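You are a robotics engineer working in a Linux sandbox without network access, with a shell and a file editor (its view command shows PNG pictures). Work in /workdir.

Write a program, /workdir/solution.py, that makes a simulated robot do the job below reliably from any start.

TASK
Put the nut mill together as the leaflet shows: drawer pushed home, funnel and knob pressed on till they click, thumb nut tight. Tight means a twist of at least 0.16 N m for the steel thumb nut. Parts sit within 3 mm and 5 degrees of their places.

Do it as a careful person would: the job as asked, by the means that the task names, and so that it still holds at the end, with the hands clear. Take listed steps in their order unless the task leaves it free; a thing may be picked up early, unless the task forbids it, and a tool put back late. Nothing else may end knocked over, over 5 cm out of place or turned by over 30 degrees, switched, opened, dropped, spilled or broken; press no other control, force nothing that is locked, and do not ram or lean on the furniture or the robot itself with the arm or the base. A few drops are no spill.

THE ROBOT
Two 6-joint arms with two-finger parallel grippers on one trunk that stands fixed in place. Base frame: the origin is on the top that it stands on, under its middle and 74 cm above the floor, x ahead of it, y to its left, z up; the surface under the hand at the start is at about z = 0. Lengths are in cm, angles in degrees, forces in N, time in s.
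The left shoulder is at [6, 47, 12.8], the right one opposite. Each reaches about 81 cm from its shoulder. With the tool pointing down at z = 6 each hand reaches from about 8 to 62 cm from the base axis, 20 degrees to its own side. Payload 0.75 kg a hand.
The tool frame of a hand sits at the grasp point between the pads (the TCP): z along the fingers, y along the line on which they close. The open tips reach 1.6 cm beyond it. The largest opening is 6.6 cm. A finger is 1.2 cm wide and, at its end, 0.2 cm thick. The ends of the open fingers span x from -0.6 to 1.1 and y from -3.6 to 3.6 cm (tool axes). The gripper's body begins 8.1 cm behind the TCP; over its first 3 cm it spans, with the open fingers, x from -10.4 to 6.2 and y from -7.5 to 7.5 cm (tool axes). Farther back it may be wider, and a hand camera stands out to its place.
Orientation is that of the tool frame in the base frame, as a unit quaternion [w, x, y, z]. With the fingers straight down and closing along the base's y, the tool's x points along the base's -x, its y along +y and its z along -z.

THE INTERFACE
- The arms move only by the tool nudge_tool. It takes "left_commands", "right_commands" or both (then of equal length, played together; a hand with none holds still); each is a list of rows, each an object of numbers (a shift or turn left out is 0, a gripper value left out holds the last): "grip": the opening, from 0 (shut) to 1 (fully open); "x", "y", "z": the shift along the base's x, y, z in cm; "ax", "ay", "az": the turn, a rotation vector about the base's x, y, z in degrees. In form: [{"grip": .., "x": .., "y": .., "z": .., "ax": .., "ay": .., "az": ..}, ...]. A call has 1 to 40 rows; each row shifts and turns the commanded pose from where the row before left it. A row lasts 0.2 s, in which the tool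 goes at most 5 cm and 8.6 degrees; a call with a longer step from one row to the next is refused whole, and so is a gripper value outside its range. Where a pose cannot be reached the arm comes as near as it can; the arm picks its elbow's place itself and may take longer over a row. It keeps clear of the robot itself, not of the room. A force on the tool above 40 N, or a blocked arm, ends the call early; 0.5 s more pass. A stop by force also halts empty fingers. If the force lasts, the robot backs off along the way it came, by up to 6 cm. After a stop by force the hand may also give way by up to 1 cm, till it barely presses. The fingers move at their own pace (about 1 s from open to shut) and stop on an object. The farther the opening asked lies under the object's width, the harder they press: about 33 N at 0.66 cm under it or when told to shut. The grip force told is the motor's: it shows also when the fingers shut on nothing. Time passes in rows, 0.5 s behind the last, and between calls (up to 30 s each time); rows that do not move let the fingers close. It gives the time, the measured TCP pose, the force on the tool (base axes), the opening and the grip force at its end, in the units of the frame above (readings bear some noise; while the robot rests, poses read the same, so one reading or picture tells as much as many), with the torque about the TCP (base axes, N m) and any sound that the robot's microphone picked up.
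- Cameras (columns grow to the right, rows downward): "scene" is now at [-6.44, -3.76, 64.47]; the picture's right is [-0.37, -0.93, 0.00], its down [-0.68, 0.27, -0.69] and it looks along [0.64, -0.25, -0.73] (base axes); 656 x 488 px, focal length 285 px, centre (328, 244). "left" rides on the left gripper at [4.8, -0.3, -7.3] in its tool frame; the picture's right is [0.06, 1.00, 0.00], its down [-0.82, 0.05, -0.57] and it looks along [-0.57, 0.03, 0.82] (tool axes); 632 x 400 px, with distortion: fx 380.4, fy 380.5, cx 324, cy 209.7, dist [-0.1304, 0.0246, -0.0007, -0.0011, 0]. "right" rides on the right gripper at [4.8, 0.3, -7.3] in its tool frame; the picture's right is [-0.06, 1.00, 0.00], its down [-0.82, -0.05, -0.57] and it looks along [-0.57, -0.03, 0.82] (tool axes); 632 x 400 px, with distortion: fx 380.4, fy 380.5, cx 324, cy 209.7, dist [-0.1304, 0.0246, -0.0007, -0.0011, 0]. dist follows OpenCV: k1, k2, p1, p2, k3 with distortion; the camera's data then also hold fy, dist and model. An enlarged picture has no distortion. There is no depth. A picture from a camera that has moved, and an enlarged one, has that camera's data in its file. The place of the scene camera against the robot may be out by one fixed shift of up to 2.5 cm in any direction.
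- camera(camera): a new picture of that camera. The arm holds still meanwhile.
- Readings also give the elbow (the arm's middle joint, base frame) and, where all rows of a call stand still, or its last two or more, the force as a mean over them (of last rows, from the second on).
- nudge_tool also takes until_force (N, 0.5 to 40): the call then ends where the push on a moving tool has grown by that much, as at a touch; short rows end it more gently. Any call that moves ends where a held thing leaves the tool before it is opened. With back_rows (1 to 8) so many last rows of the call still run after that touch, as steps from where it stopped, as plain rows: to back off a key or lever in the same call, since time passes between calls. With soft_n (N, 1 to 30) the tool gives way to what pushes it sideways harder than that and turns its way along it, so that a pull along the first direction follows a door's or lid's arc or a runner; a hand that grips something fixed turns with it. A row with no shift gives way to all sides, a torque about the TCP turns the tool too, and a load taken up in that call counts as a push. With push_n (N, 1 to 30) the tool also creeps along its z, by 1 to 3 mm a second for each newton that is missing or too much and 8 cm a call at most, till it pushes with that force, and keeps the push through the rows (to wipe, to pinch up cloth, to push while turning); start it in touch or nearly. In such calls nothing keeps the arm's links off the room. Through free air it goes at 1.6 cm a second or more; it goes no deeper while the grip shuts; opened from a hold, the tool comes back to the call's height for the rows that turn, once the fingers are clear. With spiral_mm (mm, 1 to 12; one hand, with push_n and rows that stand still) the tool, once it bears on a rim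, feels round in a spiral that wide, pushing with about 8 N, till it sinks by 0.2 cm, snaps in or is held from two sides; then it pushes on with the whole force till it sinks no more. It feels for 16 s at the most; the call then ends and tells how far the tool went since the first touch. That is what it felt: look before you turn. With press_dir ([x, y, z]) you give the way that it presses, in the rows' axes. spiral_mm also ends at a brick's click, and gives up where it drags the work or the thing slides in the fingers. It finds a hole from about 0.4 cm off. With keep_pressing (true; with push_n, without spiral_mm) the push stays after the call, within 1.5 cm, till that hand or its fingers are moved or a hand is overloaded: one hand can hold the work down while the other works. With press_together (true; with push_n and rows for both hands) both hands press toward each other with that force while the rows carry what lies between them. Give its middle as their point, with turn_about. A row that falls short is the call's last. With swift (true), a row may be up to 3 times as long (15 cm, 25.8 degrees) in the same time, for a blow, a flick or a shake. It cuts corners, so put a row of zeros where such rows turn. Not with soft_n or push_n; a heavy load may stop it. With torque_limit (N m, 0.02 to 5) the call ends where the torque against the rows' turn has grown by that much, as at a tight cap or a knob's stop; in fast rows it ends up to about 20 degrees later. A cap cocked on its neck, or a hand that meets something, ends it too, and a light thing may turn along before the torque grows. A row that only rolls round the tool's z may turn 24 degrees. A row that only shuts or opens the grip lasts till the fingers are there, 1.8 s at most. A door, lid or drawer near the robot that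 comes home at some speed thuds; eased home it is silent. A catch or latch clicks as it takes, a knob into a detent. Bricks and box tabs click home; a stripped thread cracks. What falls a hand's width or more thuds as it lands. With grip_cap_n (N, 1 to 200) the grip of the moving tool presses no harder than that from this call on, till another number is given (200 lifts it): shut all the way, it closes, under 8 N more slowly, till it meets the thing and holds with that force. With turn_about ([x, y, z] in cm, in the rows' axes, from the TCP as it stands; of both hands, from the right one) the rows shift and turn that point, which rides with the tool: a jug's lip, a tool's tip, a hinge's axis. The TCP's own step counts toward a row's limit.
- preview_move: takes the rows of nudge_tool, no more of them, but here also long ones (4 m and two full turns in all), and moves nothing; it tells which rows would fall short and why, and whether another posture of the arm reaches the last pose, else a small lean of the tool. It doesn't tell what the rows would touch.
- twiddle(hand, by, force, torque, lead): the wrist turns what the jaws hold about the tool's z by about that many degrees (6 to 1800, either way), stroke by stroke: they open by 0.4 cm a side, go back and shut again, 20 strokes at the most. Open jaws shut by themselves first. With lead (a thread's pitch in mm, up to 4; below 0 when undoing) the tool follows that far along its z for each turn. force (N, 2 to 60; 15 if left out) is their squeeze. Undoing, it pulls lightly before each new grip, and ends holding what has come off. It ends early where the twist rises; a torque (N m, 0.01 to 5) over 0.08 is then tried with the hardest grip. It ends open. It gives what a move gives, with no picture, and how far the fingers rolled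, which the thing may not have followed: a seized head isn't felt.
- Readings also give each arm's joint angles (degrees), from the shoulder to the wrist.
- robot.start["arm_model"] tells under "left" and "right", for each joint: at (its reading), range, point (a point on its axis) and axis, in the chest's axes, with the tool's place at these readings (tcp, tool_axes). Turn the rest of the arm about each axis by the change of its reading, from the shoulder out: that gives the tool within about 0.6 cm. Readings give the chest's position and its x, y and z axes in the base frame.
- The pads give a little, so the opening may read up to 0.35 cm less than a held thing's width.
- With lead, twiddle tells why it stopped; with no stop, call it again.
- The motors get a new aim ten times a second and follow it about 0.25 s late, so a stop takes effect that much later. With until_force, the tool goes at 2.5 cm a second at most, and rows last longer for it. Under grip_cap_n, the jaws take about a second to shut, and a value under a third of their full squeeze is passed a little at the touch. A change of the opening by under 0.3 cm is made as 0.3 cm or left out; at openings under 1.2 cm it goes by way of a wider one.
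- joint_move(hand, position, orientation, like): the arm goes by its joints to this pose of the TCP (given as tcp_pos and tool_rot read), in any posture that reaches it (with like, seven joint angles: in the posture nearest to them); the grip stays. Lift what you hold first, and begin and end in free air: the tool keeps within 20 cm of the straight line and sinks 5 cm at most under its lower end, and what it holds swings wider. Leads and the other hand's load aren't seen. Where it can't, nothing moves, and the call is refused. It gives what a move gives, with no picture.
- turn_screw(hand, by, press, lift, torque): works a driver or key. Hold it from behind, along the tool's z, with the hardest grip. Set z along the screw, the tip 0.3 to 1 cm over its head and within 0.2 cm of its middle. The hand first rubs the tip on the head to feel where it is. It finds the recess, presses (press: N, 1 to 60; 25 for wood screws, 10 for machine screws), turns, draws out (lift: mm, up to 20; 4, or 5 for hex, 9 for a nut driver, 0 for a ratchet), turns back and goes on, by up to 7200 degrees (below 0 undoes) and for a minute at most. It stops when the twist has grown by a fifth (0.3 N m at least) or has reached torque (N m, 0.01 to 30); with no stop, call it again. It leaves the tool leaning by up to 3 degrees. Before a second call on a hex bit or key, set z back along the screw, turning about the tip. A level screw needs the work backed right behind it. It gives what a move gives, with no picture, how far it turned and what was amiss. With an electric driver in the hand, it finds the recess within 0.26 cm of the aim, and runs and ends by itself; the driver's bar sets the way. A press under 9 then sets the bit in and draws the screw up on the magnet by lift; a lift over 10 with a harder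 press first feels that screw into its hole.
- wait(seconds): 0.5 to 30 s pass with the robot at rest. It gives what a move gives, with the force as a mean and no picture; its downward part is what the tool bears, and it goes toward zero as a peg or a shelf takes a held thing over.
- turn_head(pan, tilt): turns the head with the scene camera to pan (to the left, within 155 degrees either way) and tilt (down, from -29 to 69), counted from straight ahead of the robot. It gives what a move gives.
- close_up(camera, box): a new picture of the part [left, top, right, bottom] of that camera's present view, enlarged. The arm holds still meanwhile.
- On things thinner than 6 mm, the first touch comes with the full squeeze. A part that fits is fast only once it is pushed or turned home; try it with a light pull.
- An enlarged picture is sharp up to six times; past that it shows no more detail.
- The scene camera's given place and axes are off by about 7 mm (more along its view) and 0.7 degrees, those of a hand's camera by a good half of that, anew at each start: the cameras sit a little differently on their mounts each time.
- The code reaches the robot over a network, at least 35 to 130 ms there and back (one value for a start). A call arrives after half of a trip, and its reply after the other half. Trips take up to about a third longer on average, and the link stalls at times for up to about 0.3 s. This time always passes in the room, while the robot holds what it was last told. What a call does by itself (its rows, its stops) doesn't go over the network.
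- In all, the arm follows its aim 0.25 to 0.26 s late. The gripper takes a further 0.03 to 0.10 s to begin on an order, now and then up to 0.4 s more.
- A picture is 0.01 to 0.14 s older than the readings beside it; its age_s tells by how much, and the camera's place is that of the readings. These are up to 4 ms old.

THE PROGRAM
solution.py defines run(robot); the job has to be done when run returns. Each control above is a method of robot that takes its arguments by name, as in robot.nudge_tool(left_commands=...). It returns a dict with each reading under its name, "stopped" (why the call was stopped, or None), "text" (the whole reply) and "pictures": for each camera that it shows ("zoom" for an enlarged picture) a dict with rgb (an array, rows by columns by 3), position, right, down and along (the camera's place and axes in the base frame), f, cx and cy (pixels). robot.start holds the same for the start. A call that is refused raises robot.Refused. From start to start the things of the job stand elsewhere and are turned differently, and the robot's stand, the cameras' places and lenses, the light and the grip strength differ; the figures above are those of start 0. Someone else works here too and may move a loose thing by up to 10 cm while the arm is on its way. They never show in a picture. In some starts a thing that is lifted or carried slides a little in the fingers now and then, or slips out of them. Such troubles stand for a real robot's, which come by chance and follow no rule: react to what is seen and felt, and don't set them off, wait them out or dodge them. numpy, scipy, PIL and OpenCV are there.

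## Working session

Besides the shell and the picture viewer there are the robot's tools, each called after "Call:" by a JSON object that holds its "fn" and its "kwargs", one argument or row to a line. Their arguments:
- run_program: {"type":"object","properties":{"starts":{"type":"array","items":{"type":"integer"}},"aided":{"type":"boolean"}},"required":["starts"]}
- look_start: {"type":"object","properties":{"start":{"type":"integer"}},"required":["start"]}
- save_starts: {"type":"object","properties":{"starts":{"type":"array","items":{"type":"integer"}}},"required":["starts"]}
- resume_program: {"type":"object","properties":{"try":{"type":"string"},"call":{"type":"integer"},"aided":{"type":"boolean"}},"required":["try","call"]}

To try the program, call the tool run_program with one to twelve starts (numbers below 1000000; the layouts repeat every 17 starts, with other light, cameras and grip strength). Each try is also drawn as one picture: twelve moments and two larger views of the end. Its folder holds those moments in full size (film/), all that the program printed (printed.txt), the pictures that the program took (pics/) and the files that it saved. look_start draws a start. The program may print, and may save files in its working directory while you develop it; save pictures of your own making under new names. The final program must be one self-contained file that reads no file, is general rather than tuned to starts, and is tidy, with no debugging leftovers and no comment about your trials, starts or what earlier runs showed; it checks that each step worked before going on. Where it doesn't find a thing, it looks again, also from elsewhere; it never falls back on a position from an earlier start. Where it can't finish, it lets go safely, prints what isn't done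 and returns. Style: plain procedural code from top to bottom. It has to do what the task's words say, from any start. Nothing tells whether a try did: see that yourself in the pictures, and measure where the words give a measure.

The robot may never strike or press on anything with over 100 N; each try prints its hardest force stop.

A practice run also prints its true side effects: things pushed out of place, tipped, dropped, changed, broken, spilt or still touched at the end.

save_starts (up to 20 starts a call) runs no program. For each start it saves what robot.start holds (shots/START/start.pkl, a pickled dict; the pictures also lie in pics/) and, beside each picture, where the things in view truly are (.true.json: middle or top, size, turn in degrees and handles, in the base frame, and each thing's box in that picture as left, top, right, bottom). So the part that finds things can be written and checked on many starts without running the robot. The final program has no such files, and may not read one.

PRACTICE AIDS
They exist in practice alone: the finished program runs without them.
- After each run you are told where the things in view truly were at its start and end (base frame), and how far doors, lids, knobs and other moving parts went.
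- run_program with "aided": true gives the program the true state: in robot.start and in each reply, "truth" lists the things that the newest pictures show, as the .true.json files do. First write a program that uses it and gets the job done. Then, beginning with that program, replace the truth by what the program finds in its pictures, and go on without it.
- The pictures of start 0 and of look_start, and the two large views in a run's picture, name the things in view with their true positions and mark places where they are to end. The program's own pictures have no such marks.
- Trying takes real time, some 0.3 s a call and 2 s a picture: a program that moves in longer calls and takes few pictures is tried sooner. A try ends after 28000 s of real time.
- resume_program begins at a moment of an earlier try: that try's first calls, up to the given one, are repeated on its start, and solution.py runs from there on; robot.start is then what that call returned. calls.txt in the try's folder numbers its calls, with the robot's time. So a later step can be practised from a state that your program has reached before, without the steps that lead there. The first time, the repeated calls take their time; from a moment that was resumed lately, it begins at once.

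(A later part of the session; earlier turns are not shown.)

```bash
cd /workdir && cat src/f_look.py
```

```text
# ---------------------------------------------------------------- looking

def box_around(view, points, most):
    """The part of a camera's view that shows these points, enlarged `most` times at most."""
    spots = pixels(view, points)
    low, high = np.clip([spots.min(0), spots.max(0)], 0, view.size)
    half = view.size / 2 / np.clip(np.min(view.size / (high - low + 1)), 1, most)
    middle = np.clip((low + high) / 2, half, view.size - half)
    return [int(value) for value in np.r_[middle - half, middle + half]]


def photograph(job, camera, box=None):
    if box is None:
        return make_view(call(job, 'camera', camera=camera)['pictures'][camera])
    return make_view(call(job, 'close_up', camera=camera, box=box)['pictures']['zoom'])


def padded(points, margin):
    return np.vstack([points + margin * way for way in np.r_[np.eye(3), -np.eye(3)]])


def things_in_sight(job, without=None):
    return [(MILL, job.mill)] + [(SHAPES[name], pose) for name, pose in job.place.items() if name != without]


def arm_blockers(arm):
    """Boxes round an arm and what it holds, for telling what they hide from the scene camera."""
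    angles = angles_now(arm) + arm.offsets
    forearm, pose = (arm.base @ each for each in links(arm, angles))
    upper = arm.base @ shift(*arm.shoulder) @ turn(z=angles[0]) @ turn(y=angles[1])
    hand = [block(*((hull[:, i].min(), hull[:, i + 1].max()) for i in (0, 2)), hull[:, 4], step=1.0)
            for hull in loaded_hulls(arm)]
    return [(hand, pose), ([block((-4, 4), (-5, 5), (-4, FOREARM + 3), step=2.0)], forearm),
            ([block((-4, 9), (-5.5, 5.5), (-4, UPPER_ARM + 3), step=2.0)], upper)]


def scene_view(job, points=None, most=5.5):
    """A picture from the scene camera, enlarged on the points if there are any."""
    view = photograph(job, 'scene', None if points is None else box_around(job.overview, points, most))
    view.pose = job.scene_fix @ view.pose
    view.blockers = [(ROBOT, np.eye(4))] + arm_blockers(job.left) + arm_blockers(job.right)
    return view


def lens_at(arm, pose):
    """The hand camera's view, without a picture, for this pose of the tool."""
    lens = arm.lens
    return SimpleNamespace(pose=pose @ arm.mount, size=lens.size, focal=lens.focal, centre=lens.centre, dist=lens.dist)


def hand_view(arm, points=None, most=3.0):
    """A picture from a hand's camera, enlarged on the points if there are any."""
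    view = photograph(arm.job, arm.hand, None if points is None else box_around(lens_at(arm, tool(arm)), points, most))
    view.angles, view.tool = angles_now(arm), tool(arm)
    view.pose = view.tool @ arm.mount
    fingers = finger_screens(opening(arm))
    view.blockers = [(fingers, view.tool)]
    for piece in fingers:
        rim = np.vstack([np.linspace(a, b, 12) for a, b in zip(piece.corners, np.roll(piece.corners, -1, 0))])
        cv2.fillPoly(view.free, [pixels(view, moved(view.tool, rim)).astype(np.int32)], 0.0)
    view.free = cv2.erode(view.free, np.ones((9, 9)))
    return view


def ground_spot(view, spots, height):
    """Where the sight lines through these pixels meet a level plane."""
    flat = (np.asarray(spots, float).reshape(-1, 2) - view.centre) / view.focal
    if view.dist is not None:
        flat = cv2.undistortPoints(flat[:, None], np.eye(3), np.asarray(view.dist, float))[:, 0]
    rays = np.c_[flat, np.ones(len(flat))] @ view.pose[:3, :3].T
    return view.pose[:3, 3] + rays * (height - view.pose[2, 3]) / np.minimum(rays[:, 2:], -0.05)


def viewpoints(arm, target, distances, tilts, leans, margin):
    """The clear joint angles from which the hand's camera looks at a point, leaning away from the shoulder."""
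    hulls, points, found = loaded_hulls(arm), obstacles(arm.job), []
    across = unit(np.cross(target - arm.shoulder, (0, 0, 1)))
    for distance, tilt, outward, yaw in itertools.product(distances, tilts, leans, range(0, 360, 20)):
        spot = moved(arm.mount, distance * unit(np.array([0, -0.15, 1])))
        pose = shift(*target) @ turn(*outward * across) @ turn(z=yaw) @ turn(y=180 + tilt) @ shift(*-spot)
        angles = angles_for(arm, pose)
        if angles[2] > WELL_BENT and clearance(arm, angles, hulls, points) >= margin:
            found.append(angles)
    return found


# ---------------------------------------------------------------- the mill, and calibration on it

def upright(pose, z=0.0):
    return standing(*pose[:2, 3], heading(pose), z)


def mill_view(job):
    return scene_view(job, padded(moved(job.mill, MILL_POINTS), 0.5))


def mill_shape(job):
    return MILL + placed(SHAPES['funnel'], SEATS['funnel']) * ('funnel' in job.fitted)


def sight_mill(view, shape, guess, yaws, radius):
    """The best fit of the mill to a view whose direction may be out by `radius` pixels."""
    fits = []
    for _, pose, (right, down) in slide_search(view, shape, [guess @ turn(z=yaw) for yaw in yaws], radius, 3, keep=5):
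        swing = view.pose @ turn(*np.degrees([-down / view.focal[1], right / view.focal[0], 0])) @ inverse(view.pose)
        fits.append(fit_shape([view], shape, swing @ pose, [2, 2, 2, 5, 5, 5], reaches=(12, 12, 8, 5, 3, 3)))
        if fits[-1].support > 0.85:
            break
    return best_fit(fits)


def spot_mill(job):
    """The red mill's pose as the scene camera sees it, or None."""
    job.overview = view = scene_view(job)
    red, green, blue = np.moveaxis(view.soft, 2, 0)
    mask = (red > 1.9 * green + 4) & (green < 1.4 * blue + 6)
    _, _, stats, middles = cv2.connectedComponentsWithStats(mask.astype(np.uint8))
    for blob in 1 + np.argsort(-stats[1:, cv2.CC_STAT_AREA])[:3]:
        guess = standing(*ground_spot(view, middles[blob], 7.0)[0, :2])
        close = scene_view(job, padded(moved(guess, MILL_POINTS), 5))
        fit = sight_mill(close, mill_shape(job), guess, range(-180, 180, 6), 70)
        if fit.support > 0.6:
            return fit.pose
    return None


def find_mill(job):
    """Turn the head till it sees the mill, and take the mill to stand level on the table."""
    job.scene_fix = np.eye(4)
    for pan, tilt in ((-12, 60), (-35, 55), (15, 55)):
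        call(job, 'turn_head', pan=pan, tilt=tilt)
        seen = spot_mill(job)
        if seen is not None:
            job.mill = upright(seen)
            return align_scene_camera(job)
    raise Trouble('the mill is not to be seen')


def refind_mill(job):
    """Make sure of the mill's pose, which may have been moved."""
    if not follow_mill(job, mill_view(job), 7.0):
        seen = spot_mill(job)
        if seen is None:
            raise Trouble('the mill is not to be seen')
        move_mill(job, upright(seen))


def follow_mill(job, view, height):
    """Measure the mill anew, as seen at this height of its shaft; False if it is not where it was."""
    blockers = view.blockers
    view.blockers = blockers + things_in_sight(job)[1:]
    fit = best_fit(fit_shape([view], mill_shape(job), job.mill, [0.5, 0.5, 0.05, 0.1, 0.1, 1.5], reaches,
                             about=job.mill @ shift(z=height)) for reaches in ((5, 3, 3), (20, 12, 8, 5, 3, 3)))
    view.blockers = blockers
    if fit.support > 0.55 and fit.count > 200:
        move_mill(job, upright(fit.pose @ shift(z=height)))
    return fit.support > 0.45 or fit.count < 100


def move_mill(job, pose):
    for name in job.fitted:
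        job.place[name] = pose @ inverse(job.mill) @ job.place[name]
    job.mill = pose


def align_scene_camera(job):
    """Correct the scene camera's pose so that it sees the mill where the hand does."""
    view = scene_view(job, padded(moved(job.mill, MILL_POINTS), 4))
    first = sight_mill(view, MILL, job.mill, (-3, 0, 3), 90).pose
    fit = fit_shape([view], MILL, job.mill, [2, 2, 2, 0.7, 0.7, 0.7], (5, 3, 3), about=view.pose, first=first)
    if fit.support < 0.6:
        raise Trouble('the scene camera does not show the mill where the hand sees it')
    job.scene_fix = job.mill @ inverse(fit.pose) @ job.scene_fix
    job.overview = scene_view(job)


def whitener(fit, shift_floor, turn_floor):
    """The matrix that scales a pose error by how well the fit knows each of its directions."""
    spread = np.linalg.inv(fit.know) + np.diag(np.repeat([shift_floor, turn_floor], 3) ** 2)
    return np.linalg.cholesky(np.linalg.inv(spread)).T


def sight_fingers(arm):
    """Measure where the camera sits on the hand by the outline of the fingers."""
    set_opening(arm, 4.6)
    view = photograph(arm.job, arm.hand)
    view.pose, shape = arm.given_mount, finger_edges(opening(arm))
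    set_opening(arm, FULL_OPENING)
    across = np.linspace(-0.8, 0.8, 5)
    fit = best_fit((fit_shape([view], shape, np.eye(4), [0.5] * 3 + [0.6] * 3, (20, 14, 8, 5, 3, 3), view.pose, shift(*seed))
                    for seed in itertools.product(across, across, (-0.6, 0, 0.6))), by='score')
    if fit.score > max(0.6, arm.finger_score):
        arm.finger_fit, arm.finger_score = (inverse(fit.pose) @ view.pose, whitener(fit, 0.02, 0.1)), fit.score


def calibrate(arm):
    """Solve for the joints' offsets and the camera's mount that explain all sightings of the mill."""
    job = arm.job
    base_doubt, mill_doubt = ([0.3, 0.3, 0.3], [3.0] * 3) if arm is job.right else ([2.0, 0.3, 0.3], [1e-3] * 3)
    doubt = np.r_[base_doubt, np.repeat([0.15, 0.5, 0.5, 1.0, 2.5], 3), mill_doubt]

    def residuals(x):
        base, mount, mill = motion(x[:6]), arm.given_mount @ motion(x[6:12]), arm.first_mill @ standing(*x[18:])
        errors = [weight @ numbers(inverse(base @ links(arm, angles + x[12:18])[1] @ mount @ seen) @ mill)
                  for angles, seen, weight in arm.sightings]
        if arm.finger_fit is not None:
            errors.append(arm.finger_fit[1] @ numbers(inverse(mount) @ arm.finger_fit[0]))
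        return np.concatenate(errors + [x / doubt])

    arm.unknowns = x = least_squares(residuals, arm.unknowns, loss='soft_l1', f_scale=2, x_scale=doubt, max_nfev=15).x
    arm.base, arm.mount, arm.offsets = motion(x[:6]), arm.given_mount @ motion(x[6:12]), x[12:18]
    job.mill = arm.first_mill @ standing(*x[18:])


def calibrate_arm(arm, count):
    """Look at the mill from several well spread postures, and calibrate the arm on that."""
    job = arm.job
    arm.first_mill, arm.unknowns, arm.sightings = job.mill, np.zeros(21), []
    leans = (0,) if arm is job.right else (0, 15, 30)
    choices = [angles for angles in viewpoints(arm, moved(job.mill, (-2, 0, 8)), (22, 29, 36), (-25, 0, 25), leans, 3.9)
               if pose_at(arm, angles)[2, 3] > 23]
    visited = [angles_now(arm)]
    for _ in range(2 * count):
        if len(arm.sightings) >= count or not choices:
            break
        apart = [min(np.linalg.norm((angles - old) * [2, 2, 2, 2, 2, 1]) for old in visited) for angles in choices]
        visited.append(choices.pop(int(np.argmax(apart) if arm.sightings else np.argmin(apart))))
        path = clear_path(arm, visited[-1])
        if path is None:
            continue
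        play_rows(arm, path)
        if arm.finger_score < 0.87:
            sight_fingers(arm)
        view = hand_view(arm)
        fit = sight_mill(view, MILL, job.mill, (-6, -3, 0, 3, 6), 90 if len(arm.sightings) < 2 else 40)
        if fit.support > 0.7:
            arm.sightings.append((view.angles, inverse(view.pose) @ fit.pose, whitener(fit, 0.03, 0.1)))
            calibrate(arm)
    if len(arm.sightings) < count - 2:
        raise Trouble(f'the {arm.hand} hand could not make out the mill')
```

```bash
cd /workdir && cat src/g_find.py
```

```text
# ---------------------------------------------------------------- finding the parts

WORK_AREA = np.array([[-3.0, -58.0], [58.0, 30.0]])
HEAP_SLOPE = 1.4
KNOWN, TABLE, WARM, SHADE, DARK, PALE = range(6)
WARM_PARTS = ('drawer', 'bush', 'knob')


def in_work_area(points):
    return np.all((WORK_AREA[0] < points[..., :2]) & (points[..., :2] < WORK_AREA[1]), axis=-1)


def table_grid(low, high, step):
    x, y = np.meshgrid(np.arange(low[0], high[0], step), np.arange(low[1], high[1], step), indexing='ij')
    return np.dstack([x, y, 0 * x])


def silhouette(view, things, grow=0.0):
    """The pixels that these things cover, each of their solids taken `grow` larger."""
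    mask = np.zeros(view.rgb.shape[:2], np.uint8)
    for shape, pose in things:
        for solid in shape:
            if solid.kind in ('block', 'lathe'):
                spots = pixels(view, padded(moved(pose @ solid.place, solid.rows[:, :3]), grow))
                cv2.fillConvexPoly(mask, cv2.convexHull(np.round(spots).astype(np.int32)), 1)
    return mask > 0


def tones(view, known):
    """For each pixel whether it has the table's colour, even in deep shade, or a warm, dark or pale one."""
    spots = pixels(view, table_grid(*WORK_AREA, 1.0).reshape(-1, 3))
    spots = spots[in_picture(view, spots)]
    columns, rows = np.round(spots).astype(int).T
    logs = np.log(view.soft + 6)
    table = logs[rows, columns][~known[rows, columns]]
    if len(table) < 30:
        return np.full(known.shape, KNOWN)
    for _ in range(3):
        tint = np.abs((table - np.median(table, 0)) @ [1, 0, -1])
        table = table[tint <= np.quantile(tint, 0.75)]
    red, green, blue = np.moveaxis(logs - np.median(table, 0), 2, 0)
    tinted = np.hypot((red - green) / 0.1, (blue - green) / 0.15)
    odd = tinted + np.maximum(-green - 0.6, green - 0.3).clip(0) * 3
    return np.select([known, odd < 1, red - blue > 0.15, green > -0.55, tinted < 1], [KNOWN, TABLE, WARM, PALE, SHADE], DARK)


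def stands_free(tone, mask):
    """Whether some table shows round these pixels, as it does not round a drawing on a sheet."""
    inner, outer = (cv2.dilate(mask.astype(np.uint8), np.ones((size, size))) > 0 for size in (5, 11))
    return np.isin(tone[outer & ~inner], (KNOWN, TABLE, SHADE)).mean() > 0.25


def tidied(mask, gap):
    """A mask without its specks and with its narrow gaps closed."""
    solid = ndimage.binary_opening(mask, np.ones((2, 2)))
    return cv2.morphologyEx(solid.astype(np.uint8), cv2.MORPH_CLOSE, np.ones((gap, gap)))


def slid_poses(view, name, poses, radius):
    """The best places for a part that rests as in one of these poses, within a radius of them: (score, pose, blur)."""
    scale = view.focal[0] / np.linalg.norm(middle_of(name, poses[0]) - view.pose[:3, 3])
    shrink, found = max(1, round(scale / (14 if np.ptp(POINTS[name]) < 6 else 8))), []
    for score, pose, slide in slide_search(view, SHAPES[name], poses, radius * scale, shrink):
        middle = middle_of(name, pose)
        spot = ground_spot(view, pixels(view, middle) + slide, middle[2])[0]
        found.append((score, shift(*spot - middle) @ pose, shrink))
    return found


def fit_among(view, name, poses, radius, slack):
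    """The best fit of a part that rests as in one of these poses, within a radius of them."""
    return best_fit((fit_shape([view], SHAPES[name], pose, slack, (3 * blur + 3, 2 * blur + 2, 4, 3),
                               about=shift(*middle_of(name, pose)))
                     for _, pose, blur in slid_poses(view, name, poses, radius)), by='merit')


def fit_near(view, name, pose, radius, yaws=None, sink=0.05):
    """The best fit of a part that rests as in this pose, turned by one of the yaws and within a radius of it."""
    yaws = yaws or (range(-8, 9, 2) if period(name, pose) else [0])
    turned = [turn_about(middle_of(name, pose), z=yaw) @ pose for yaw in yaws]
    return fit_among(view, name, turned, radius, [1, 1, sink, 0, 0, 10 * (len(yaws) > 1)])


def spun(view, name, fit):
    """A fit turned to where the ring's lugs, the cone's square or the crank's arm show best.

    A part that has tipped over may roll, so only its support is taken from that turn.
    """
    if name == 'crank' and fit.support > 0.4:
        other = best_fit((fit_shape([view], SHAPES[name], fit.pose @ turn(z=yaw), [0.1, 0.1, 0.05, 0, 0, 3], (8, 5, 3))
                          for yaw in (90, 180, 270)), by='merit')
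        fit = other if other.merit > 1.15 * fit.merit + 3 else fit
    if name in ('ring', 'cone') and fit.support > 0.4:
        body, marks = SHAPES[name][:1], [solid for solid in SHAPES[name] if solid.kind == 'block']
        sight = SimpleNamespace(**{**vars(view), 'blockers': view.blockers + [(body, fit.pose)]})
        turns = [fit_shape([sight], marks, fit.pose @ turn(z=wrap(yaw, PERIOD[name])), [0, 0, 0, 0, 0, 3], (5, 3))
                 for yaw in range(0, PERIOD[name], 5)]
        best = max(turns, key=lambda each: (each.support - 0.5) * each.count + 2 * (each is turns[0]))
        pose = fit.pose if is_tipped(fit.pose) else best.pose
        fit = fit_shape([view], SHAPES[name], best.pose, [0.05, 0.05, 0.05, 0, 0, 0], (3,))
        fit.pose = pose
    return fit


def is_beside_something(job, name, pose, gap):
    others = np.vstack([moved(at, POINTS[other]) for other, at in job.place.items() if other != name]
                       + [moved(job.mill, MILL_POINTS), ROBOT_POINTS])
    return KDTree(moved(pose, POINTS[name])).query(others, distance_upper_bound=gap)[0].min() < gap


def fit_aslant(view, name, fit, floor):
    """The best fit of a part that is propped up on something, beginning from its level fit."""
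    for angles, yaws in (((8, 16, 24, 33), (-10, -5, 0, 5, 10)), ((3, 7), (-2, 0, 2))):
        middle = middle_of(name, fit.pose)
        swings = [turn_about(middle, *angle * turn(z=way)[:3, 0]) @ turn_about(middle, z=yaw) for angle in angles
                  for way in range(0, 360, 30) for yaw in (yaws if period(name, fit.pose) else [0])]
        poses = [on_floor(name, swing @ fit.pose, floor) for swing in swings]
        other = fit_among(view, name, poses, 1 + np.ptp(POINTS[name]) / 5, [1, 1, 0.15, 3, 3, 3])
        fit = best_fit([fit, other], by='merit')
    return spun(view, name, fit)


def ways_to_rest(job, name, spot):
    """The poses in which a part may rest on a spot, and the yaws to try each at; after a mishap it may have tipped."""
    poses = [shift(*spot) @ resting(name, attitude) for attitude in [UPRIGHT] + TIPPED[name] * job.upset]
    return [(pose, range(0, period(name, pose) or 1, 5 if np.ptp(POINTS[name]) > 10 else 10)) for pose in poses]


def fit_any_way(job, view, name, spot, radius):
    """The best fit of a part that rests near a spot, in whichever way."""
    fits = []
    for pose, yaws in ways_to_rest(job, name, spot):
        fit = fit_near(view, name, pose, radius, yaws)
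        if fit.support > 0.35:
            fit = spun(view, name, best_fit([fit, fit_near(view, name, fit.pose, 1.0, sink=0.15)], by='merit'))
            if job.upset and fit.support < 0.85 and is_beside_something(job, name, fit.pose, 2.5):
                other = fit_aslant(view, name, fit, spot[2])
                if (other.support > max(0.7, fit.support + 0.1) and other.merit > 1.25 * fit.merit
                        and is_beside_something(job, name, other.pose, 1.5)):
                    fit = other
            fit.merit *= 0.85 if is_tipped(pose) else 1.0
            fits.append(fit)
    return best_fit(fits, by='merit')


def missing_parts(job):
    return [name for name in SEATS if name not in (*job.place, job.left.held, job.right.held)]


def spot_part(job, view, name, patch):
    """The best fit of a part to a patch of the table; its support counts for less where little of it shows."""
    height, eye, middle = POINTS[name][:, 2].mean(), view.pose[:3, 3], patch.mean(0)
    radius = np.linalg.norm(patch - middle, axis=1).max() + 1.0 + height
    fit = fit_any_way(job, view, name, middle + (eye - middle) * [1, 1, 0] * height / eye[2], radius)
    if fit.support > 0.4:
        whole = len(visible_edges(SimpleNamespace(**{**vars(view), 'blockers': []}), SHAPES[name], fit.pose).point)
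        shown = fit.count / (whole + 1) * in_picture(view, pixels(view, moved(fit.pose, POINTS[name]))).mean()
        fit.support *= min(1.0, 0.4 + shown) * in_work_area(fit.pose[:3, 3])
    return fit


def patches(view, tone):
    """The patches of one tone in the work area, as points on the table: large ones first, but huge ones last."""
    found = []
    for kinds in ((WARM,), (SHADE, DARK), (PALE,)):
        count, labels = cv2.connectedComponents(tidied(np.isin(tone, kinds), 5))
        for label in range(1, count):
            patch = ground_spot(view, np.argwhere(labels == label)[:, ::-1], 0.0)
            each = (np.linalg.norm(patch.mean(0) - view.pose[:3, 3]) / view.focal[0]) ** 2
            inside = patch[in_work_area(patch)]
            if len(inside) * each > 0.4 and stands_free(tone, labels == label):
                found.append((len(patch) * each, WARM in kinds, inside, each))
    return [item[1:] for item in sorted(found, key=lambda item: (item[0] > 200, -item[0]))]


def is_mirage(job, name, pose):
    """Whether a hand has twice looked for the part there in vain."""
    return sum(np.linalg.norm(pose[:2, 3] - spot) < 2 for spot in job.mirages[name]) >= 2


def is_credible(job, view, tone, name, fit, spots=None):
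    """Whether a fit has the part's tone, and either clear edges or the extent of the patch with these pixels.

    The cone mirrors the table and may have any tone.
    """
    if fit.support < 0.6 or fit.merit < 15 or is_mirage(job, name, fit.pose):
        return False
    thing = [(SHAPES[name], fit.pose)]
    outline = silhouette(view, thing)
    shown = tone[outline & (tone != KNOWN)]
    toned = name == 'cone' or np.sum(shown == WARM if name in WARM_PARTS else shown > WARM) > len(shown) / 4
    covers = spots is not None and silhouette(view, thing, 0.25)[spots[:, 1], spots[:, 0]].mean() > 0.85
    clear = fit.support > 0.7 and fit.score > 0.42
    return toned and stands_free(tone, outline) and (clear or covers and fit.score > 0.36)


def among_things(job, view):
    """A view in which the known things hide what lies behind them, and their own edges do not count."""
    things = things_in_sight(job)
    bare = silhouette(view, [(FOOT_FACE, job.mill)]) & ~silhouette(view, [(MILL[1:], job.mill)] + things[1:], 0.1)
    return SimpleNamespace(**{**vars(view), 'blockers': view.blockers + things,
                              'free': view.free * (bare | ~silhouette(view, things, 0.1))})


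def outlines(job, view, tone, name):
    """The few poses in which a part's outline shows best on the open table, away from known and large things."""
    _, labels, stats, _ = cv2.connectedComponentsWithStats(tidied(tone > TABLE, 5))
    large = (labels > 0) & (stats[labels, cv2.CC_STAT_AREA] * (view.pose[2, 3] / view.focal[0]) ** 2 > 40)
    view = among_things(job, view)
    view.free *= ~ndimage.binary_dilation(large | (tone == KNOWN), iterations=2)
    found, best = [], []
    for spot in table_grid(WORK_AREA[0] + 4, WORK_AREA[1], 10.0).reshape(-1, 3):
        if in_picture(view, pixels(view, spot), -20):
            for pose, yaws in ways_to_rest(job, name, spot):
                found += slid_poses(view, name, [turn_about(spot, z=yaw) @ pose for yaw in yaws[::2]], 7)
    for score, pose, _ in sorted(found, key=lambda each: -each[0]):
        apart = all(np.linalg.norm((pose - other)[:2, 3]) > 2 for other in best)
        best += [pose] * bool(score > 0.17 and apart and in_work_area(pose[:3, 3]))
    return best[:3]


def note_part(job, view, tone, name, pose):
    job.place[name] = pose
    tone[silhouette(view, [(SHAPES[name], pose)], 0.35)] = KNOWN


def spot_parts(job, view, look):
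    """Look closely, by `look`, for the missing parts: at each patch that is not table, then at likely outlines."""
    tone = tones(view, silhouette(view, view.blockers + things_in_sight(job), 0.35) | (view.free < 1))
    for warm, patch, pixel_area in patches(view, tone):
        close = None
        while True:
            spots = np.round(pixels(view, patch)).astype(int).clip(0, view.size - 1)
            unexplained = tone[spots[:, 1], spots[:, 0]] != KNOWN
            patch, spots = patch[unexplained], spots[unexplained]
            names = [name for name in missing_parts(job) if (name in WARM_PARTS) == warm
                     and len(patch) * pixel_area > 0.3 + 0.015 * np.ptp(POINTS[name]) ** 2]
            if not names:
                break
            close = close or look(padded(patch, 2.5))
            sight = among_things(job, close)
            fits = {name: spot_part(job, sight, name, patch) for name in names}
            fits = {name: fit for name, fit in fits.items() if is_credible(job, view, tone, name, fit, spots)}
            if not fits:
                break
            name = max(fits, key=lambda each: fits[each].merit)
            note_part(job, view, tone, name, fits[name].pose)
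    for name in missing_parts(job):
        for pose in outlines(job, view, tone, name):
            patch = ground_spot(view, pixels(view, moved(pose, POINTS[name])), 0.0)
            fit = spot_part(job, among_things(job, look(padded(patch, 2.5))), name, patch)
            if is_credible(job, view, tone, name, fit):
                note_part(job, view, tone, name, fit.pose)
                break


def spot_on_mill(job, view):
    """Look for the missing parts on the mill's foot and top, where they may have fallen."""
    things = things_in_sight(job)
    view.blockers, view.free = view.blockers + things, view.free * ~silhouette(view, things[1:] + [(COLLAR, job.mill)], 0.1)
    for name in missing_parts(job):
        fits = []
        for middle, half in LEDGES:
            for side in (-0.5, 0.5):
                fit = fit_any_way(job, view, name, moved(job.mill, middle + half * [0, side, 0]), half[0] + 1)
                if fit.support > 0.7 and not is_mirage(job, name, fit.pose):
                    centre = middle_of(name, inverse(job.mill) @ fit.pose)
                    fits += [fit] * bool(np.all(np.abs(centre - middle)[:2] < half[:2]))
        fit = best_fit(fits, by='merit')
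        if fit.score > 0.48 and fit.merit > 25:
            job.place[name] = fit.pose


def map_clutter(job):
    """Take what else stands on the table for heaps that rise from their near edges, and keep their points."""
    view, step = job.overview, 1.0
    low, eye = np.array([-4.0, -56.0]), view.pose[:3, 3]
    ground = table_grid(low, (108, 66), step)
    spots = pixels(view, ground)
    known = silhouette(view, view.blockers + things_in_sight(job), 0.6)
    strange, covered = (colours(mask.astype(np.float32), spots) > 0.5 for mask in (tones(view, known) > TABLE, known))
    heaps = tidied(strange & in_picture(view, spots), 5)
    _, labels, stats, _ = cv2.connectedComponentsWithStats(heaps)
    areas = stats[labels, cv2.CC_STAT_AREA] * heaps * step ** 2
    large = areas > 300
    for _ in range(30):
        large |= covered & (cv2.dilate(large.astype(np.uint8), np.ones((1, 3))) > 0)
    heaps = large | (areas > 15)
    job.specks = ground[~heaps & (areas > 2)]
    points = ground[heaps]
    inward, depth, inside = unit((eye - points) * [1, 1, 0]), np.full(len(points), step / 2), np.ones(len(points), bool)
    for distance in np.arange(step, 75, step):
        cells = np.round(((points + distance * inward)[:, :2] - low) / step).astype(int)
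        inside &= heaps[tuple(np.clip(cells, 0, np.array(heaps.shape) - 1).T)]
        depth += step * inside
    away = np.linalg.norm((eye - points)[:, :2], axis=1)
    points = points + (eye - points) * (depth / (away + eye[2] / HEAP_SLOPE))[:, None]
    points = points[points[:, 0] < 72]
    job.clutter = np.vstack([points[np.unique(np.round(points / 1.5), axis=0, return_index=True)[1]], ROBOT_POINTS])


def is_still_there(job, name):
    """Whether a loose part shows where it was left; one that is hidden from the scene camera is taken to be there."""
    pose, points = job.place[name], moved(job.place[name], POINTS[name])
    others = job.overview.blockers + things_in_sight(job, without=name)
    if hidden(others, points, job.overview.pose[:3, 3]).mean() > 0.3:
        return True
    view = scene_view(job, padded(points, 2.5))
    view.blockers = others
    fit = spun(view, name, fit_near(view, name, pose, 0.6, sink=0.15))
    return fit.support > 0.6 and fit.score > 0.38 and np.linalg.norm((fit.pose - pose)[:3, 3]) < 1.0


def survey(job, parts=True):
    """With both hands out of the way, find anew the loose parts and the clutter that the scene camera sees."""
    stand_back(job.right)
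    stand_back(job.left)
    job.overview = scene_view(job)
    if parts:
        for name in list(job.place):
            if name not in job.fitted and short_of_seat(job, name) is None and not is_still_there(job, name):
                del job.place[name]
        spot_parts(job, scene_view(job, table_grid(*WORK_AREA, 4.0).reshape(-1, 3)), lambda points: scene_view(job, points))
        if job.upset and missing_parts(job):
            spot_on_mill(job, mill_view(job))
    map_clutter(job)


def cells_in_sight(arm, angles, cells):
    lens = lens_at(arm, pose_at(arm, angles))
    spots = pixels(lens, cells)
    seen = in_picture(lens, spots, 25) & (spots[:, 1] < lens.centre[1])
    seen &= np.linalg.norm(cells - lens.pose[:3, 3], axis=1) < 45
    seen[seen] = ~hidden(things_in_sight(arm.job), cells[seen], lens.pose[:3, 3])
    return seen


def search(job, names):
    """Look for these parts with the hands' cameras, first where the scene camera cannot see; True if all are found."""
    cells = table_grid(*WORK_AREA, 1.5).reshape(-1, 3) + (0, 0, 0.3)
    taken = hidden(things_in_sight(job) + [(ROBOT, np.eye(4))], cells, (30, -15, 1e4))
    cells = cells[~taken & (KDTree(job.clutter[:, :2]).query(cells[:, :2])[0] > 1.5)]
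    doubt = np.where(hidden(things_in_sight(job), cells, job.overview.pose[:3, 3]), 1.0, 0.05)
    neighbours = KDTree(cells).query_ball_point(cells, 6)
    for _ in range(12):
        if all(name in job.place for name in names):
            break
        middle = np.argmax([doubt[near].sum() for near in neighbours])
        options = [(doubt[cells_in_sight(arm, angles, cells)].sum() / (1 + (arm is job.left)), arm, angles)
                   for arm in (job.right, job.left) if arm.sightings and arm.held is None
                   for angles in viewpoints(arm, cells[middle], (24, 32), (-30, -15, 0, 15), (0, 20), 2.5)
                   if pose_at(arm, angles)[2, 3] > 14]
        doubt[neighbours[middle]] *= 0.5
        for _, arm, angles in sorted(options, key=lambda option: -option[0] * job.dice.uniform(0.8, 1.2))[:6]:
            path = clear_path(arm, angles)
            if path:
                stand_back(other_arm(arm))
                play_rows(arm, path)
                set_opening(arm, FULL_OPENING)
                view = hand_view(arm)
                view.blockers.append((ROBOT, np.eye(4)))
                spot_parts(job, view, lambda points: hand_view(arm, points, most=2.0))
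                doubt[cells_in_sight(arm, angles, cells)] *= 0.02
                break
    survey(job, parts=False)
    return all(name in job.place for name in names)
```

```bash
cd /workdir && cat src/h_hold.py
```

```text
# ---------------------------------------------------------------- choosing a hold

HOVER = 6.0
DOWN = np.array([0, 0, -1.0])


def turned_seats(job, name):
    """The poses in which a part is in its place."""
    seat = job.mill @ SEATS[name]
    if name == 'crank' and 'cone' in job.fitted:
        seat = seat @ turn(z=wrap(heading(job.place['cone']) - heading(seat), 90))
    if name == 'knob' and 'crank' in job.fitted:
        seat = job.place['crank'] @ PIN
    return [seat @ turn(z=yaw) for yaw in range(0, 360, PERIOD[name] or 20)]


def nearest_seat(job, name, pose):
    return min(turned_seats(job, name), key=lambda seat: abs(wrap(heading(seat) - heading(pose))))


def short_of_seat(job, name, pose=None):
    """How far out along its way in a part sits on the mill; None if it is elsewhere."""
    pose = job.place[name] if pose is None else pose
    x, y, z = moved(inverse(turned_seats(job, name)[0]), pose[:3, 3])
    if name == 'drawer':
        return -x if -10 < x < 1 and np.hypot(y, z) < 0.8 else None
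    return z if np.hypot(x, y) < 0.7 and -1 < z < ENTRY[name] + 0.1 else None


def way_in(name, seat):
    """The poses through which a part is led, from above to where it is let go."""
    if name == 'drawer':
        return [seat @ shift(-13, 0, 3), seat @ shift(-11.6, 0, 0.1), seat @ shift(-5.5, 0, 0.1)]
    heights = ENTRY[name] + (3.5 if name == 'knob' else 2.0), ENTRY[name], 2.7 if name == 'bush' else 0.0
    return [seat @ shift(z=height) for height in heights]


def strain(arm, poses, width, points, least):
    """How awkward these poses of the tool are; infinite if one is barred."""
    hulls, worst = hand_hulls(width, arm.job.margin), 0.0
    for pose in poses:
        angles = angles_for(arm, pose)
        room = clearance(arm, angles, hulls, points, low=True)
        if room < least:
            return np.inf
        spare = np.minimum(angles - JOINT_LOW, JOINT_HIGH - angles)
        worst = max(worst, 2 * np.exp(-spare / 8).sum() + abs(angles[5]) / 150 + 3 * max(0.0, 1 - room))
    return worst


def pick_strain(arm, pose, grasp, points, least=0.3):
    """How awkward it is to take a part so."""
    at = pose @ grasp.pose
    cost = strain(arm, [at, at @ shift(z=-2.5), shift(z=4) @ at], grasp.opening, points, least)
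    if np.isinf(cost):
        return cost
    return cost + strain(arm, [at @ shift(z=-HOVER)], FULL_OPENING, points, 2.5 * least) / 2


def hold_cost(arm, pose, grasp, points):
    """All that speaks against a hold; if one like it has failed, that counts, and two such bar it."""
    failures = sum(pose_gap(pose @ grasp.pose, failed) < 3.5 for failed in arm.failed)
    return grasp.cost + 2 * failures + pick_strain(arm, pose, grasp, points) if failures < 2 else np.inf


def best_seat(arm, name, grip, width, least=0.0):
    """The least strain of fitting a part that sits so in the hand, and the seat for that."""
    points = obstacles(arm.job, without=name)
    return min(((strain(arm, [pose @ inverse(grip) for pose in way_in(name, seat)], width, points, least), seat)
                for seat in turned_seats(arm.job, name)), key=lambda item: item[0])


def fitting_grasp(job, name, pose):
    """The best hold in which the right hand can take a part from this pose and fit it, or None."""
    arm, best, least = job.right, None, np.inf
    points = np.vstack([obstacles(job, without=name), moved(pose, POINTS[name])])
    options = [(hold_cost(arm, pose, grasp, points), grasp) for grasp in grasps(name, True)]
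    for cost, grasp in sorted(options, key=lambda item: item[0]):
        if cost >= least or (best is not None and not PERIOD[name] and name != 'funnel'):
            break
        cost += best_seat(arm, name, inverse(grasp.pose), grasp.width)[0]
        if cost < least:
            best, least = grasp, cost
    return best


def free_spots(job, name, attitude):
    """Poses on bare table for a part that leans so, in a list for each spot; the handy and roomy spots first."""
    front = -15 if name == 'drawer' or 'drawer' in job.fitted else -28
    lane = moved(job.mill, table_grid((front, -8), (8, 9), 2.0).reshape(-1, 3))
    others = np.vstack([obstacles(job, without=name), job.specks, lane,
                        *(middle_of(other, pose) for other, pose in job.place.items() if other != name)])
    others = np.unique(np.round(others[:, :2] * 2), axis=0) / 2
    rest, yaws, spots = resting(name, attitude), range(0, 360, 30), []
    half = moved(rest, POINTS[name]).max(0)[:2]
    for x, y in itertools.product(range(6, 46, 3), range(-48, 15, 3)):
        near = others[np.linalg.norm(others - (x, y), axis=1) < np.hypot(*half) + 5] - (x, y)
        rooms = [np.linalg.norm((np.abs(near @ turn(z=yaw)[:2, :2]) - half).clip(0), axis=1).min(initial=5) for yaw in yaws]
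        poses = [standing(x, y, yaw) @ rest for yaw, room in zip(yaws, rooms) if room > max(2.0, np.median(rooms) - 1.5)]
        if poses:
            spots.append((np.hypot(x - 15, y + 8) / 12 - np.median(rooms), poses))
    return [poses for _, poses in sorted(spots, key=lambda spot: spot[0])]


def set_down_attitudes(name, pose):
    """The attitudes in which a part that was taken from this pose may be put down, the best first."""
    if not is_tipped(pose):
        return [UPRIGHT]
    if name == 'crank' and is_upside_down(pose):
        return [ON_END, TIPPED[name][2]]
    if name in ('drawer', 'crank'):
        return [leaning(np.sign(pose[2, 1]) * SELF_RIGHTING[name])]
    return [leaning(SELF_RIGHTING[name]), TIPPED[name][0]] + [FALLS_ON_ITS_SIDE, UPSIDE_DOWN] * is_upside_down(pose)


def rolled_to(name, spot, hold):
    """A spot at which a round part leans, with the part rolled so that the hand in this hold is on its upper side."""
    if name in ('drawer', 'crank') or not 1 < lean(spot) < 179:
        return spot
    down, along = -spot[2, :2], hold[:2, 2]
    return spot @ turn(z=np.degrees(np.arctan2(*down[::-1]) - np.arctan2(*along[::-1])))


def is_handy(job, name, pose):
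    """Whether the right hand can fit a part from this pose or, if it has tipped over, can swing it up."""
    if not is_tipped(pose):
        return fitting_grasp(job, name, pose) is not None
    points, steepest = obstacles(job, without=name), 0.83 if is_upside_down(pose) else -0.6
    return any(pick_strain(job.right, pose, grasp, points) < 3
               for grasp in carrying_grasps(name, pose) if grasp.pose[2, 2] < steepest)


def plan_relay(job, name):
    """An arm, a hold and a free spot by which a part can be brought to where it is handy; or None."""
    pose, others = job.place[name], obstacles(job, without=name)
    points = np.vstack([others, moved(pose, POINTS[name])])
    options = [(hold_cost(arm, pose, grasp, points) + (arm is job.left), arm, grasp)
               for arm in (job.right, job.left) if arm.sightings for grasp in carrying_grasps(name, pose)]
    options = sorted((option for option in options if np.isfinite(option[0])), key=lambda option: option[0])
    for attitude in set_down_attitudes(name, pose):
        spots = free_spots(job, name, attitude)[:40]
        for _, arm, grasp in options[:12] + options[12::4]:
            for poses in spots:
                choices = [rolled_to(name, spot, grasp.pose) for spot in poses]
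                costs = [pick_strain(arm, spot, grasp, others) for spot in choices]
                for index in np.argsort(costs)[:3]:
                    if costs[index] < 4 and is_handy(job, name, settled(name, choices[index])):
                        return arm, grasp, choices[index]
    return None


# ---------------------------------------------------------------- taking and putting down

def look_closely(arm, name):
    """Refine a part's pose with the hand's camera."""
    job, pose = arm.job, arm.job.place[name]
    view = hand_view(arm, padded(moved(pose, POINTS[name]), 1.8))
    view.blockers += things_in_sight(job, without=name)
    fit = fit_near(view, name, pose, 1.5, sink=0.25)
    if (job.upset or fit.support < 0.7) and short_of_seat(job, name) is None:
        spot = *middle_of(name, pose)[:2], underside(name, pose)
        other = fit_any_way(job, view, name, spot, 1.5 + np.ptp(POINTS[name]) / 2)
        fit = other if other.merit > 1.1 * fit.merit else fit
    if fit.support < 0.5:
        job.mirages[name].append(job.place.pop(name)[:2, 3])
        raise Trouble(f'the {name} is not where it was')
    job.place[name] = spun(view, name, fit).pose


def fit_in_hand(view, name, grip):
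    """The best fit of a held part; one that has slid in the fingers has to show clearly better."""
    shape, pads, expected = SHAPES[name], view.tool @ PADS, view.tool @ grip
    spin = 4.0 if name in ('ring', 'cone') else 0.5
    roll = 0.4 if name in ('drawer', 'crank') else 1.0
    fit = best_fit((fit_shape([view], shape, expected, [0.3, 0.04, 0.15, roll, 3.0, spin], reaches, pads)
                    for reaches in ((6, 4, 3), (12, 8, 5, 3), (24, 16, 10, 6, 4, 3))), by='score')
    if fit.support > 0.85 and fit.score > 0.5:
        return fit
    slides = [shift(z=-0.3), shift(z=0.4), shift(z=0.9), shift(0.4), shift(-0.4), turn(x=5 * roll), turn(x=-5 * roll),
              *(turn(y=sign * pitch) for pitch in (7, 18, 32, 48, 64) for sign in (-1, 1))]
    slid = best_fit((fit_shape([view], shape, pads @ slide @ inverse(pads) @ expected, [0.5, 0.1, 0.5, 4 * roll ** 2, 8, spin + 1.5],
                               (20, 14, 10, 6, 4, 3), pads) for slide in slides), by='score')
    return slid if slid.score > (1.0 if slid.support > fit.support + 0.1 else 1.12) * fit.score else fit


def measure_grip(arm):
    """Measure how the part sits between the fingers."""
    name = arm.held
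    view = hand_view(arm, padded(moved(tool(arm) @ arm.grip, POINTS[name]), 1.0))
    view.blockers += things_in_sight(arm.job)
    fit = fit_in_hand(view, name, arm.grip)
    if opening(arm) < 0.5 * arm.grasp.width - 0.3 or (name == 'funnel' and fit.support < 0.4):
        arm.held = None
        raise Trouble(f'the {name} is not in the hand')
    if fit.support > 0.45:
        arm.grip = inverse(view.tool) @ spun(view, name, fit).pose
    return fit


def squared_up(grip, grasp, name):
    """A part's pose in the hand once the closing fingers have centred and aligned it."""
    x, _, z, _, pitch, spin = numbers(inverse(PADS) @ grip @ grasp.pose @ PADS)
    return PADS @ motion([x, 0, z, 0, pitch, spin * (name in ('ring', 'cone'))]) @ inverse(grasp.closed @ PADS)


def close_on(arm, name, grasp):
    """Go to a part, look at it and close the fingers on it in this hold."""
    job = arm.job
    stand_back(other_arm(arm))
    planned, arm.fitting = job.place[name] @ grasp.pose, False
    travel(arm, planned @ shift(z=-HOVER))
    if opening(arm) < FULL_OPENING - 0.3:
        set_opening(arm, FULL_OPENING)
    arm.failed.append(planned)
    look_closely(arm, name)
    pose = shift(z=max(0.0, -underside(name, job.place[name]))) @ job.place[name]
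    if pose_gap(planned, pose @ grasp.pose) > 2.5 or np.isinf(pick_strain(arm, pose, grasp, obstacles(job), 0.05)):
        raise Surprise(f'the {name} needs another hold')
    goal = arm.failed[-1] = job.place[name] @ grasp.pose
    set_opening(arm, grasp.opening)
    glide(arm, goal @ shift(z=-grasp.approach))
    settle(arm, goal @ shift(z=0.3 - grasp.approach), aside=0.15, height=0.3, tries=4)
    if not advance(arm, goal @ shift(z=-0.2), goal[:3, 2], 0.8):
        raise Trouble(f'the fingers met something on their way to the {name}')
    settle(arm, goal, aside=0.1, height=0.15)
    set_opening(arm, 0.0, grip_cap_n=200)
    arm.held, arm.grasp, arm.taken_from = name, grasp, job.place.pop(name)
    job.mirages[name].clear()
    arm.grip = squared_up(inverse(tool(arm)) @ arm.taken_from, grasp, name)


def take(arm, name, grasp):
    """Take a part in this hold and lift it clear."""
    lift = 7.0 if short_of_seat(arm.job, name) is None else max(7.0, ENTRY[name] + 1.5)
    close_on(arm, name, grasp)
    glide(arm, shift(z=lift) @ tool(arm))
    measure_grip(arm)
    arm.failed.pop()


def carrying(arm, pose):
    """The tool's pose that has the held part at this pose."""
    return pose @ inverse(arm.grip)


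def let_go(arm, distance):
    """Open the fingers and draw them off the part."""
    name, pose = arm.held, tool(arm) @ arm.grip
    arm.job.place[name], arm.held = pose, None
    set_opening(arm, min(opening(arm) + 1.2, FULL_OPENING))
    back_off(arm, distance)


def back_off(arm, distance):
    glide(arm, tool(arm) @ shift(z=-distance), step=1.0)


def set_down_pose(arm, poses):
    """The least strain of putting the held part down in one of these poses, the tool's pose for that, and the spot.

    Where the part has slid in the fingers the hand makes up for that as far as it can, and the table does the rest.
    """
    points, options = obstacles(arm.job), []
    for share, each in itertools.product((0, 0.5, 1), poses):
        hold = inverse(between(arm.grip, inverse(arm.grasp.closed), share))
        spot = rolled_to(arm.held, each, hold)
        goal = shift(z=-max(0.0, underside(arm.held, spot @ hold @ arm.grip))) @ spot @ hold
        way = [shift(z=0.3) @ goal, shift(z=4) @ goal, goal @ shift(z=-5)]
        options.append((share + strain(arm, way, opening(arm) + 1.2, points, 0.2), goal, spot))
    return min(options, key=lambda option: option[0])


def put_down(arm, wanted=None):
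    """Put what the hand holds down on the wanted spot or, failing that, on the next handy one."""
    job, name = arm.job, arm.held
    if wanted is None:
        measure_grip(arm)
    spots = (poses for each in set_down_attitudes(name, arm.taken_from) for poses in free_spots(job, name, each))
    for poses in itertools.chain([] if wanted is None else [[wanted]], spots):
        cost, goal, spot = set_down_pose(arm, poses)
        if cost < 5:
            travel(arm, shift(z=4 - underside(name, goal @ arm.grip)) @ goal)
            measure_grip(arm)
            cost, goal, spot = set_down_pose(arm, [spot])
        if cost < 5:
            if advance(arm, shift(z=1.0) @ goal, DOWN, 1.0):
                advance(arm, goal, DOWN, 0.3)
            if underside(name, tool(arm) @ arm.grip) < 0.75:
                let_go(arm, arm.grasp.approach + 2)
                job.place[name] = settled(name, job.place[name])
                return
            glide(arm, shift(z=5) @ tool(arm))
            job.specks = np.vstack([job.specks, moved(spot, POINTS[name])])
    raise Trouble(f'there is no free spot for the {name}')


def relay(job, name):
    """Bring a part to a free spot within easy reach of the right hand, with less margin where room is scarce."""
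    try:
        for job.margin in MARGINS:
            plan = plan_relay(job, name)
            if plan is not None:
                arm, grasp, spot = plan
                take(arm, name, grasp)
                put_down(arm, spot)
                return True
        return False
    finally:
        job.margin = MARGINS[0]
```

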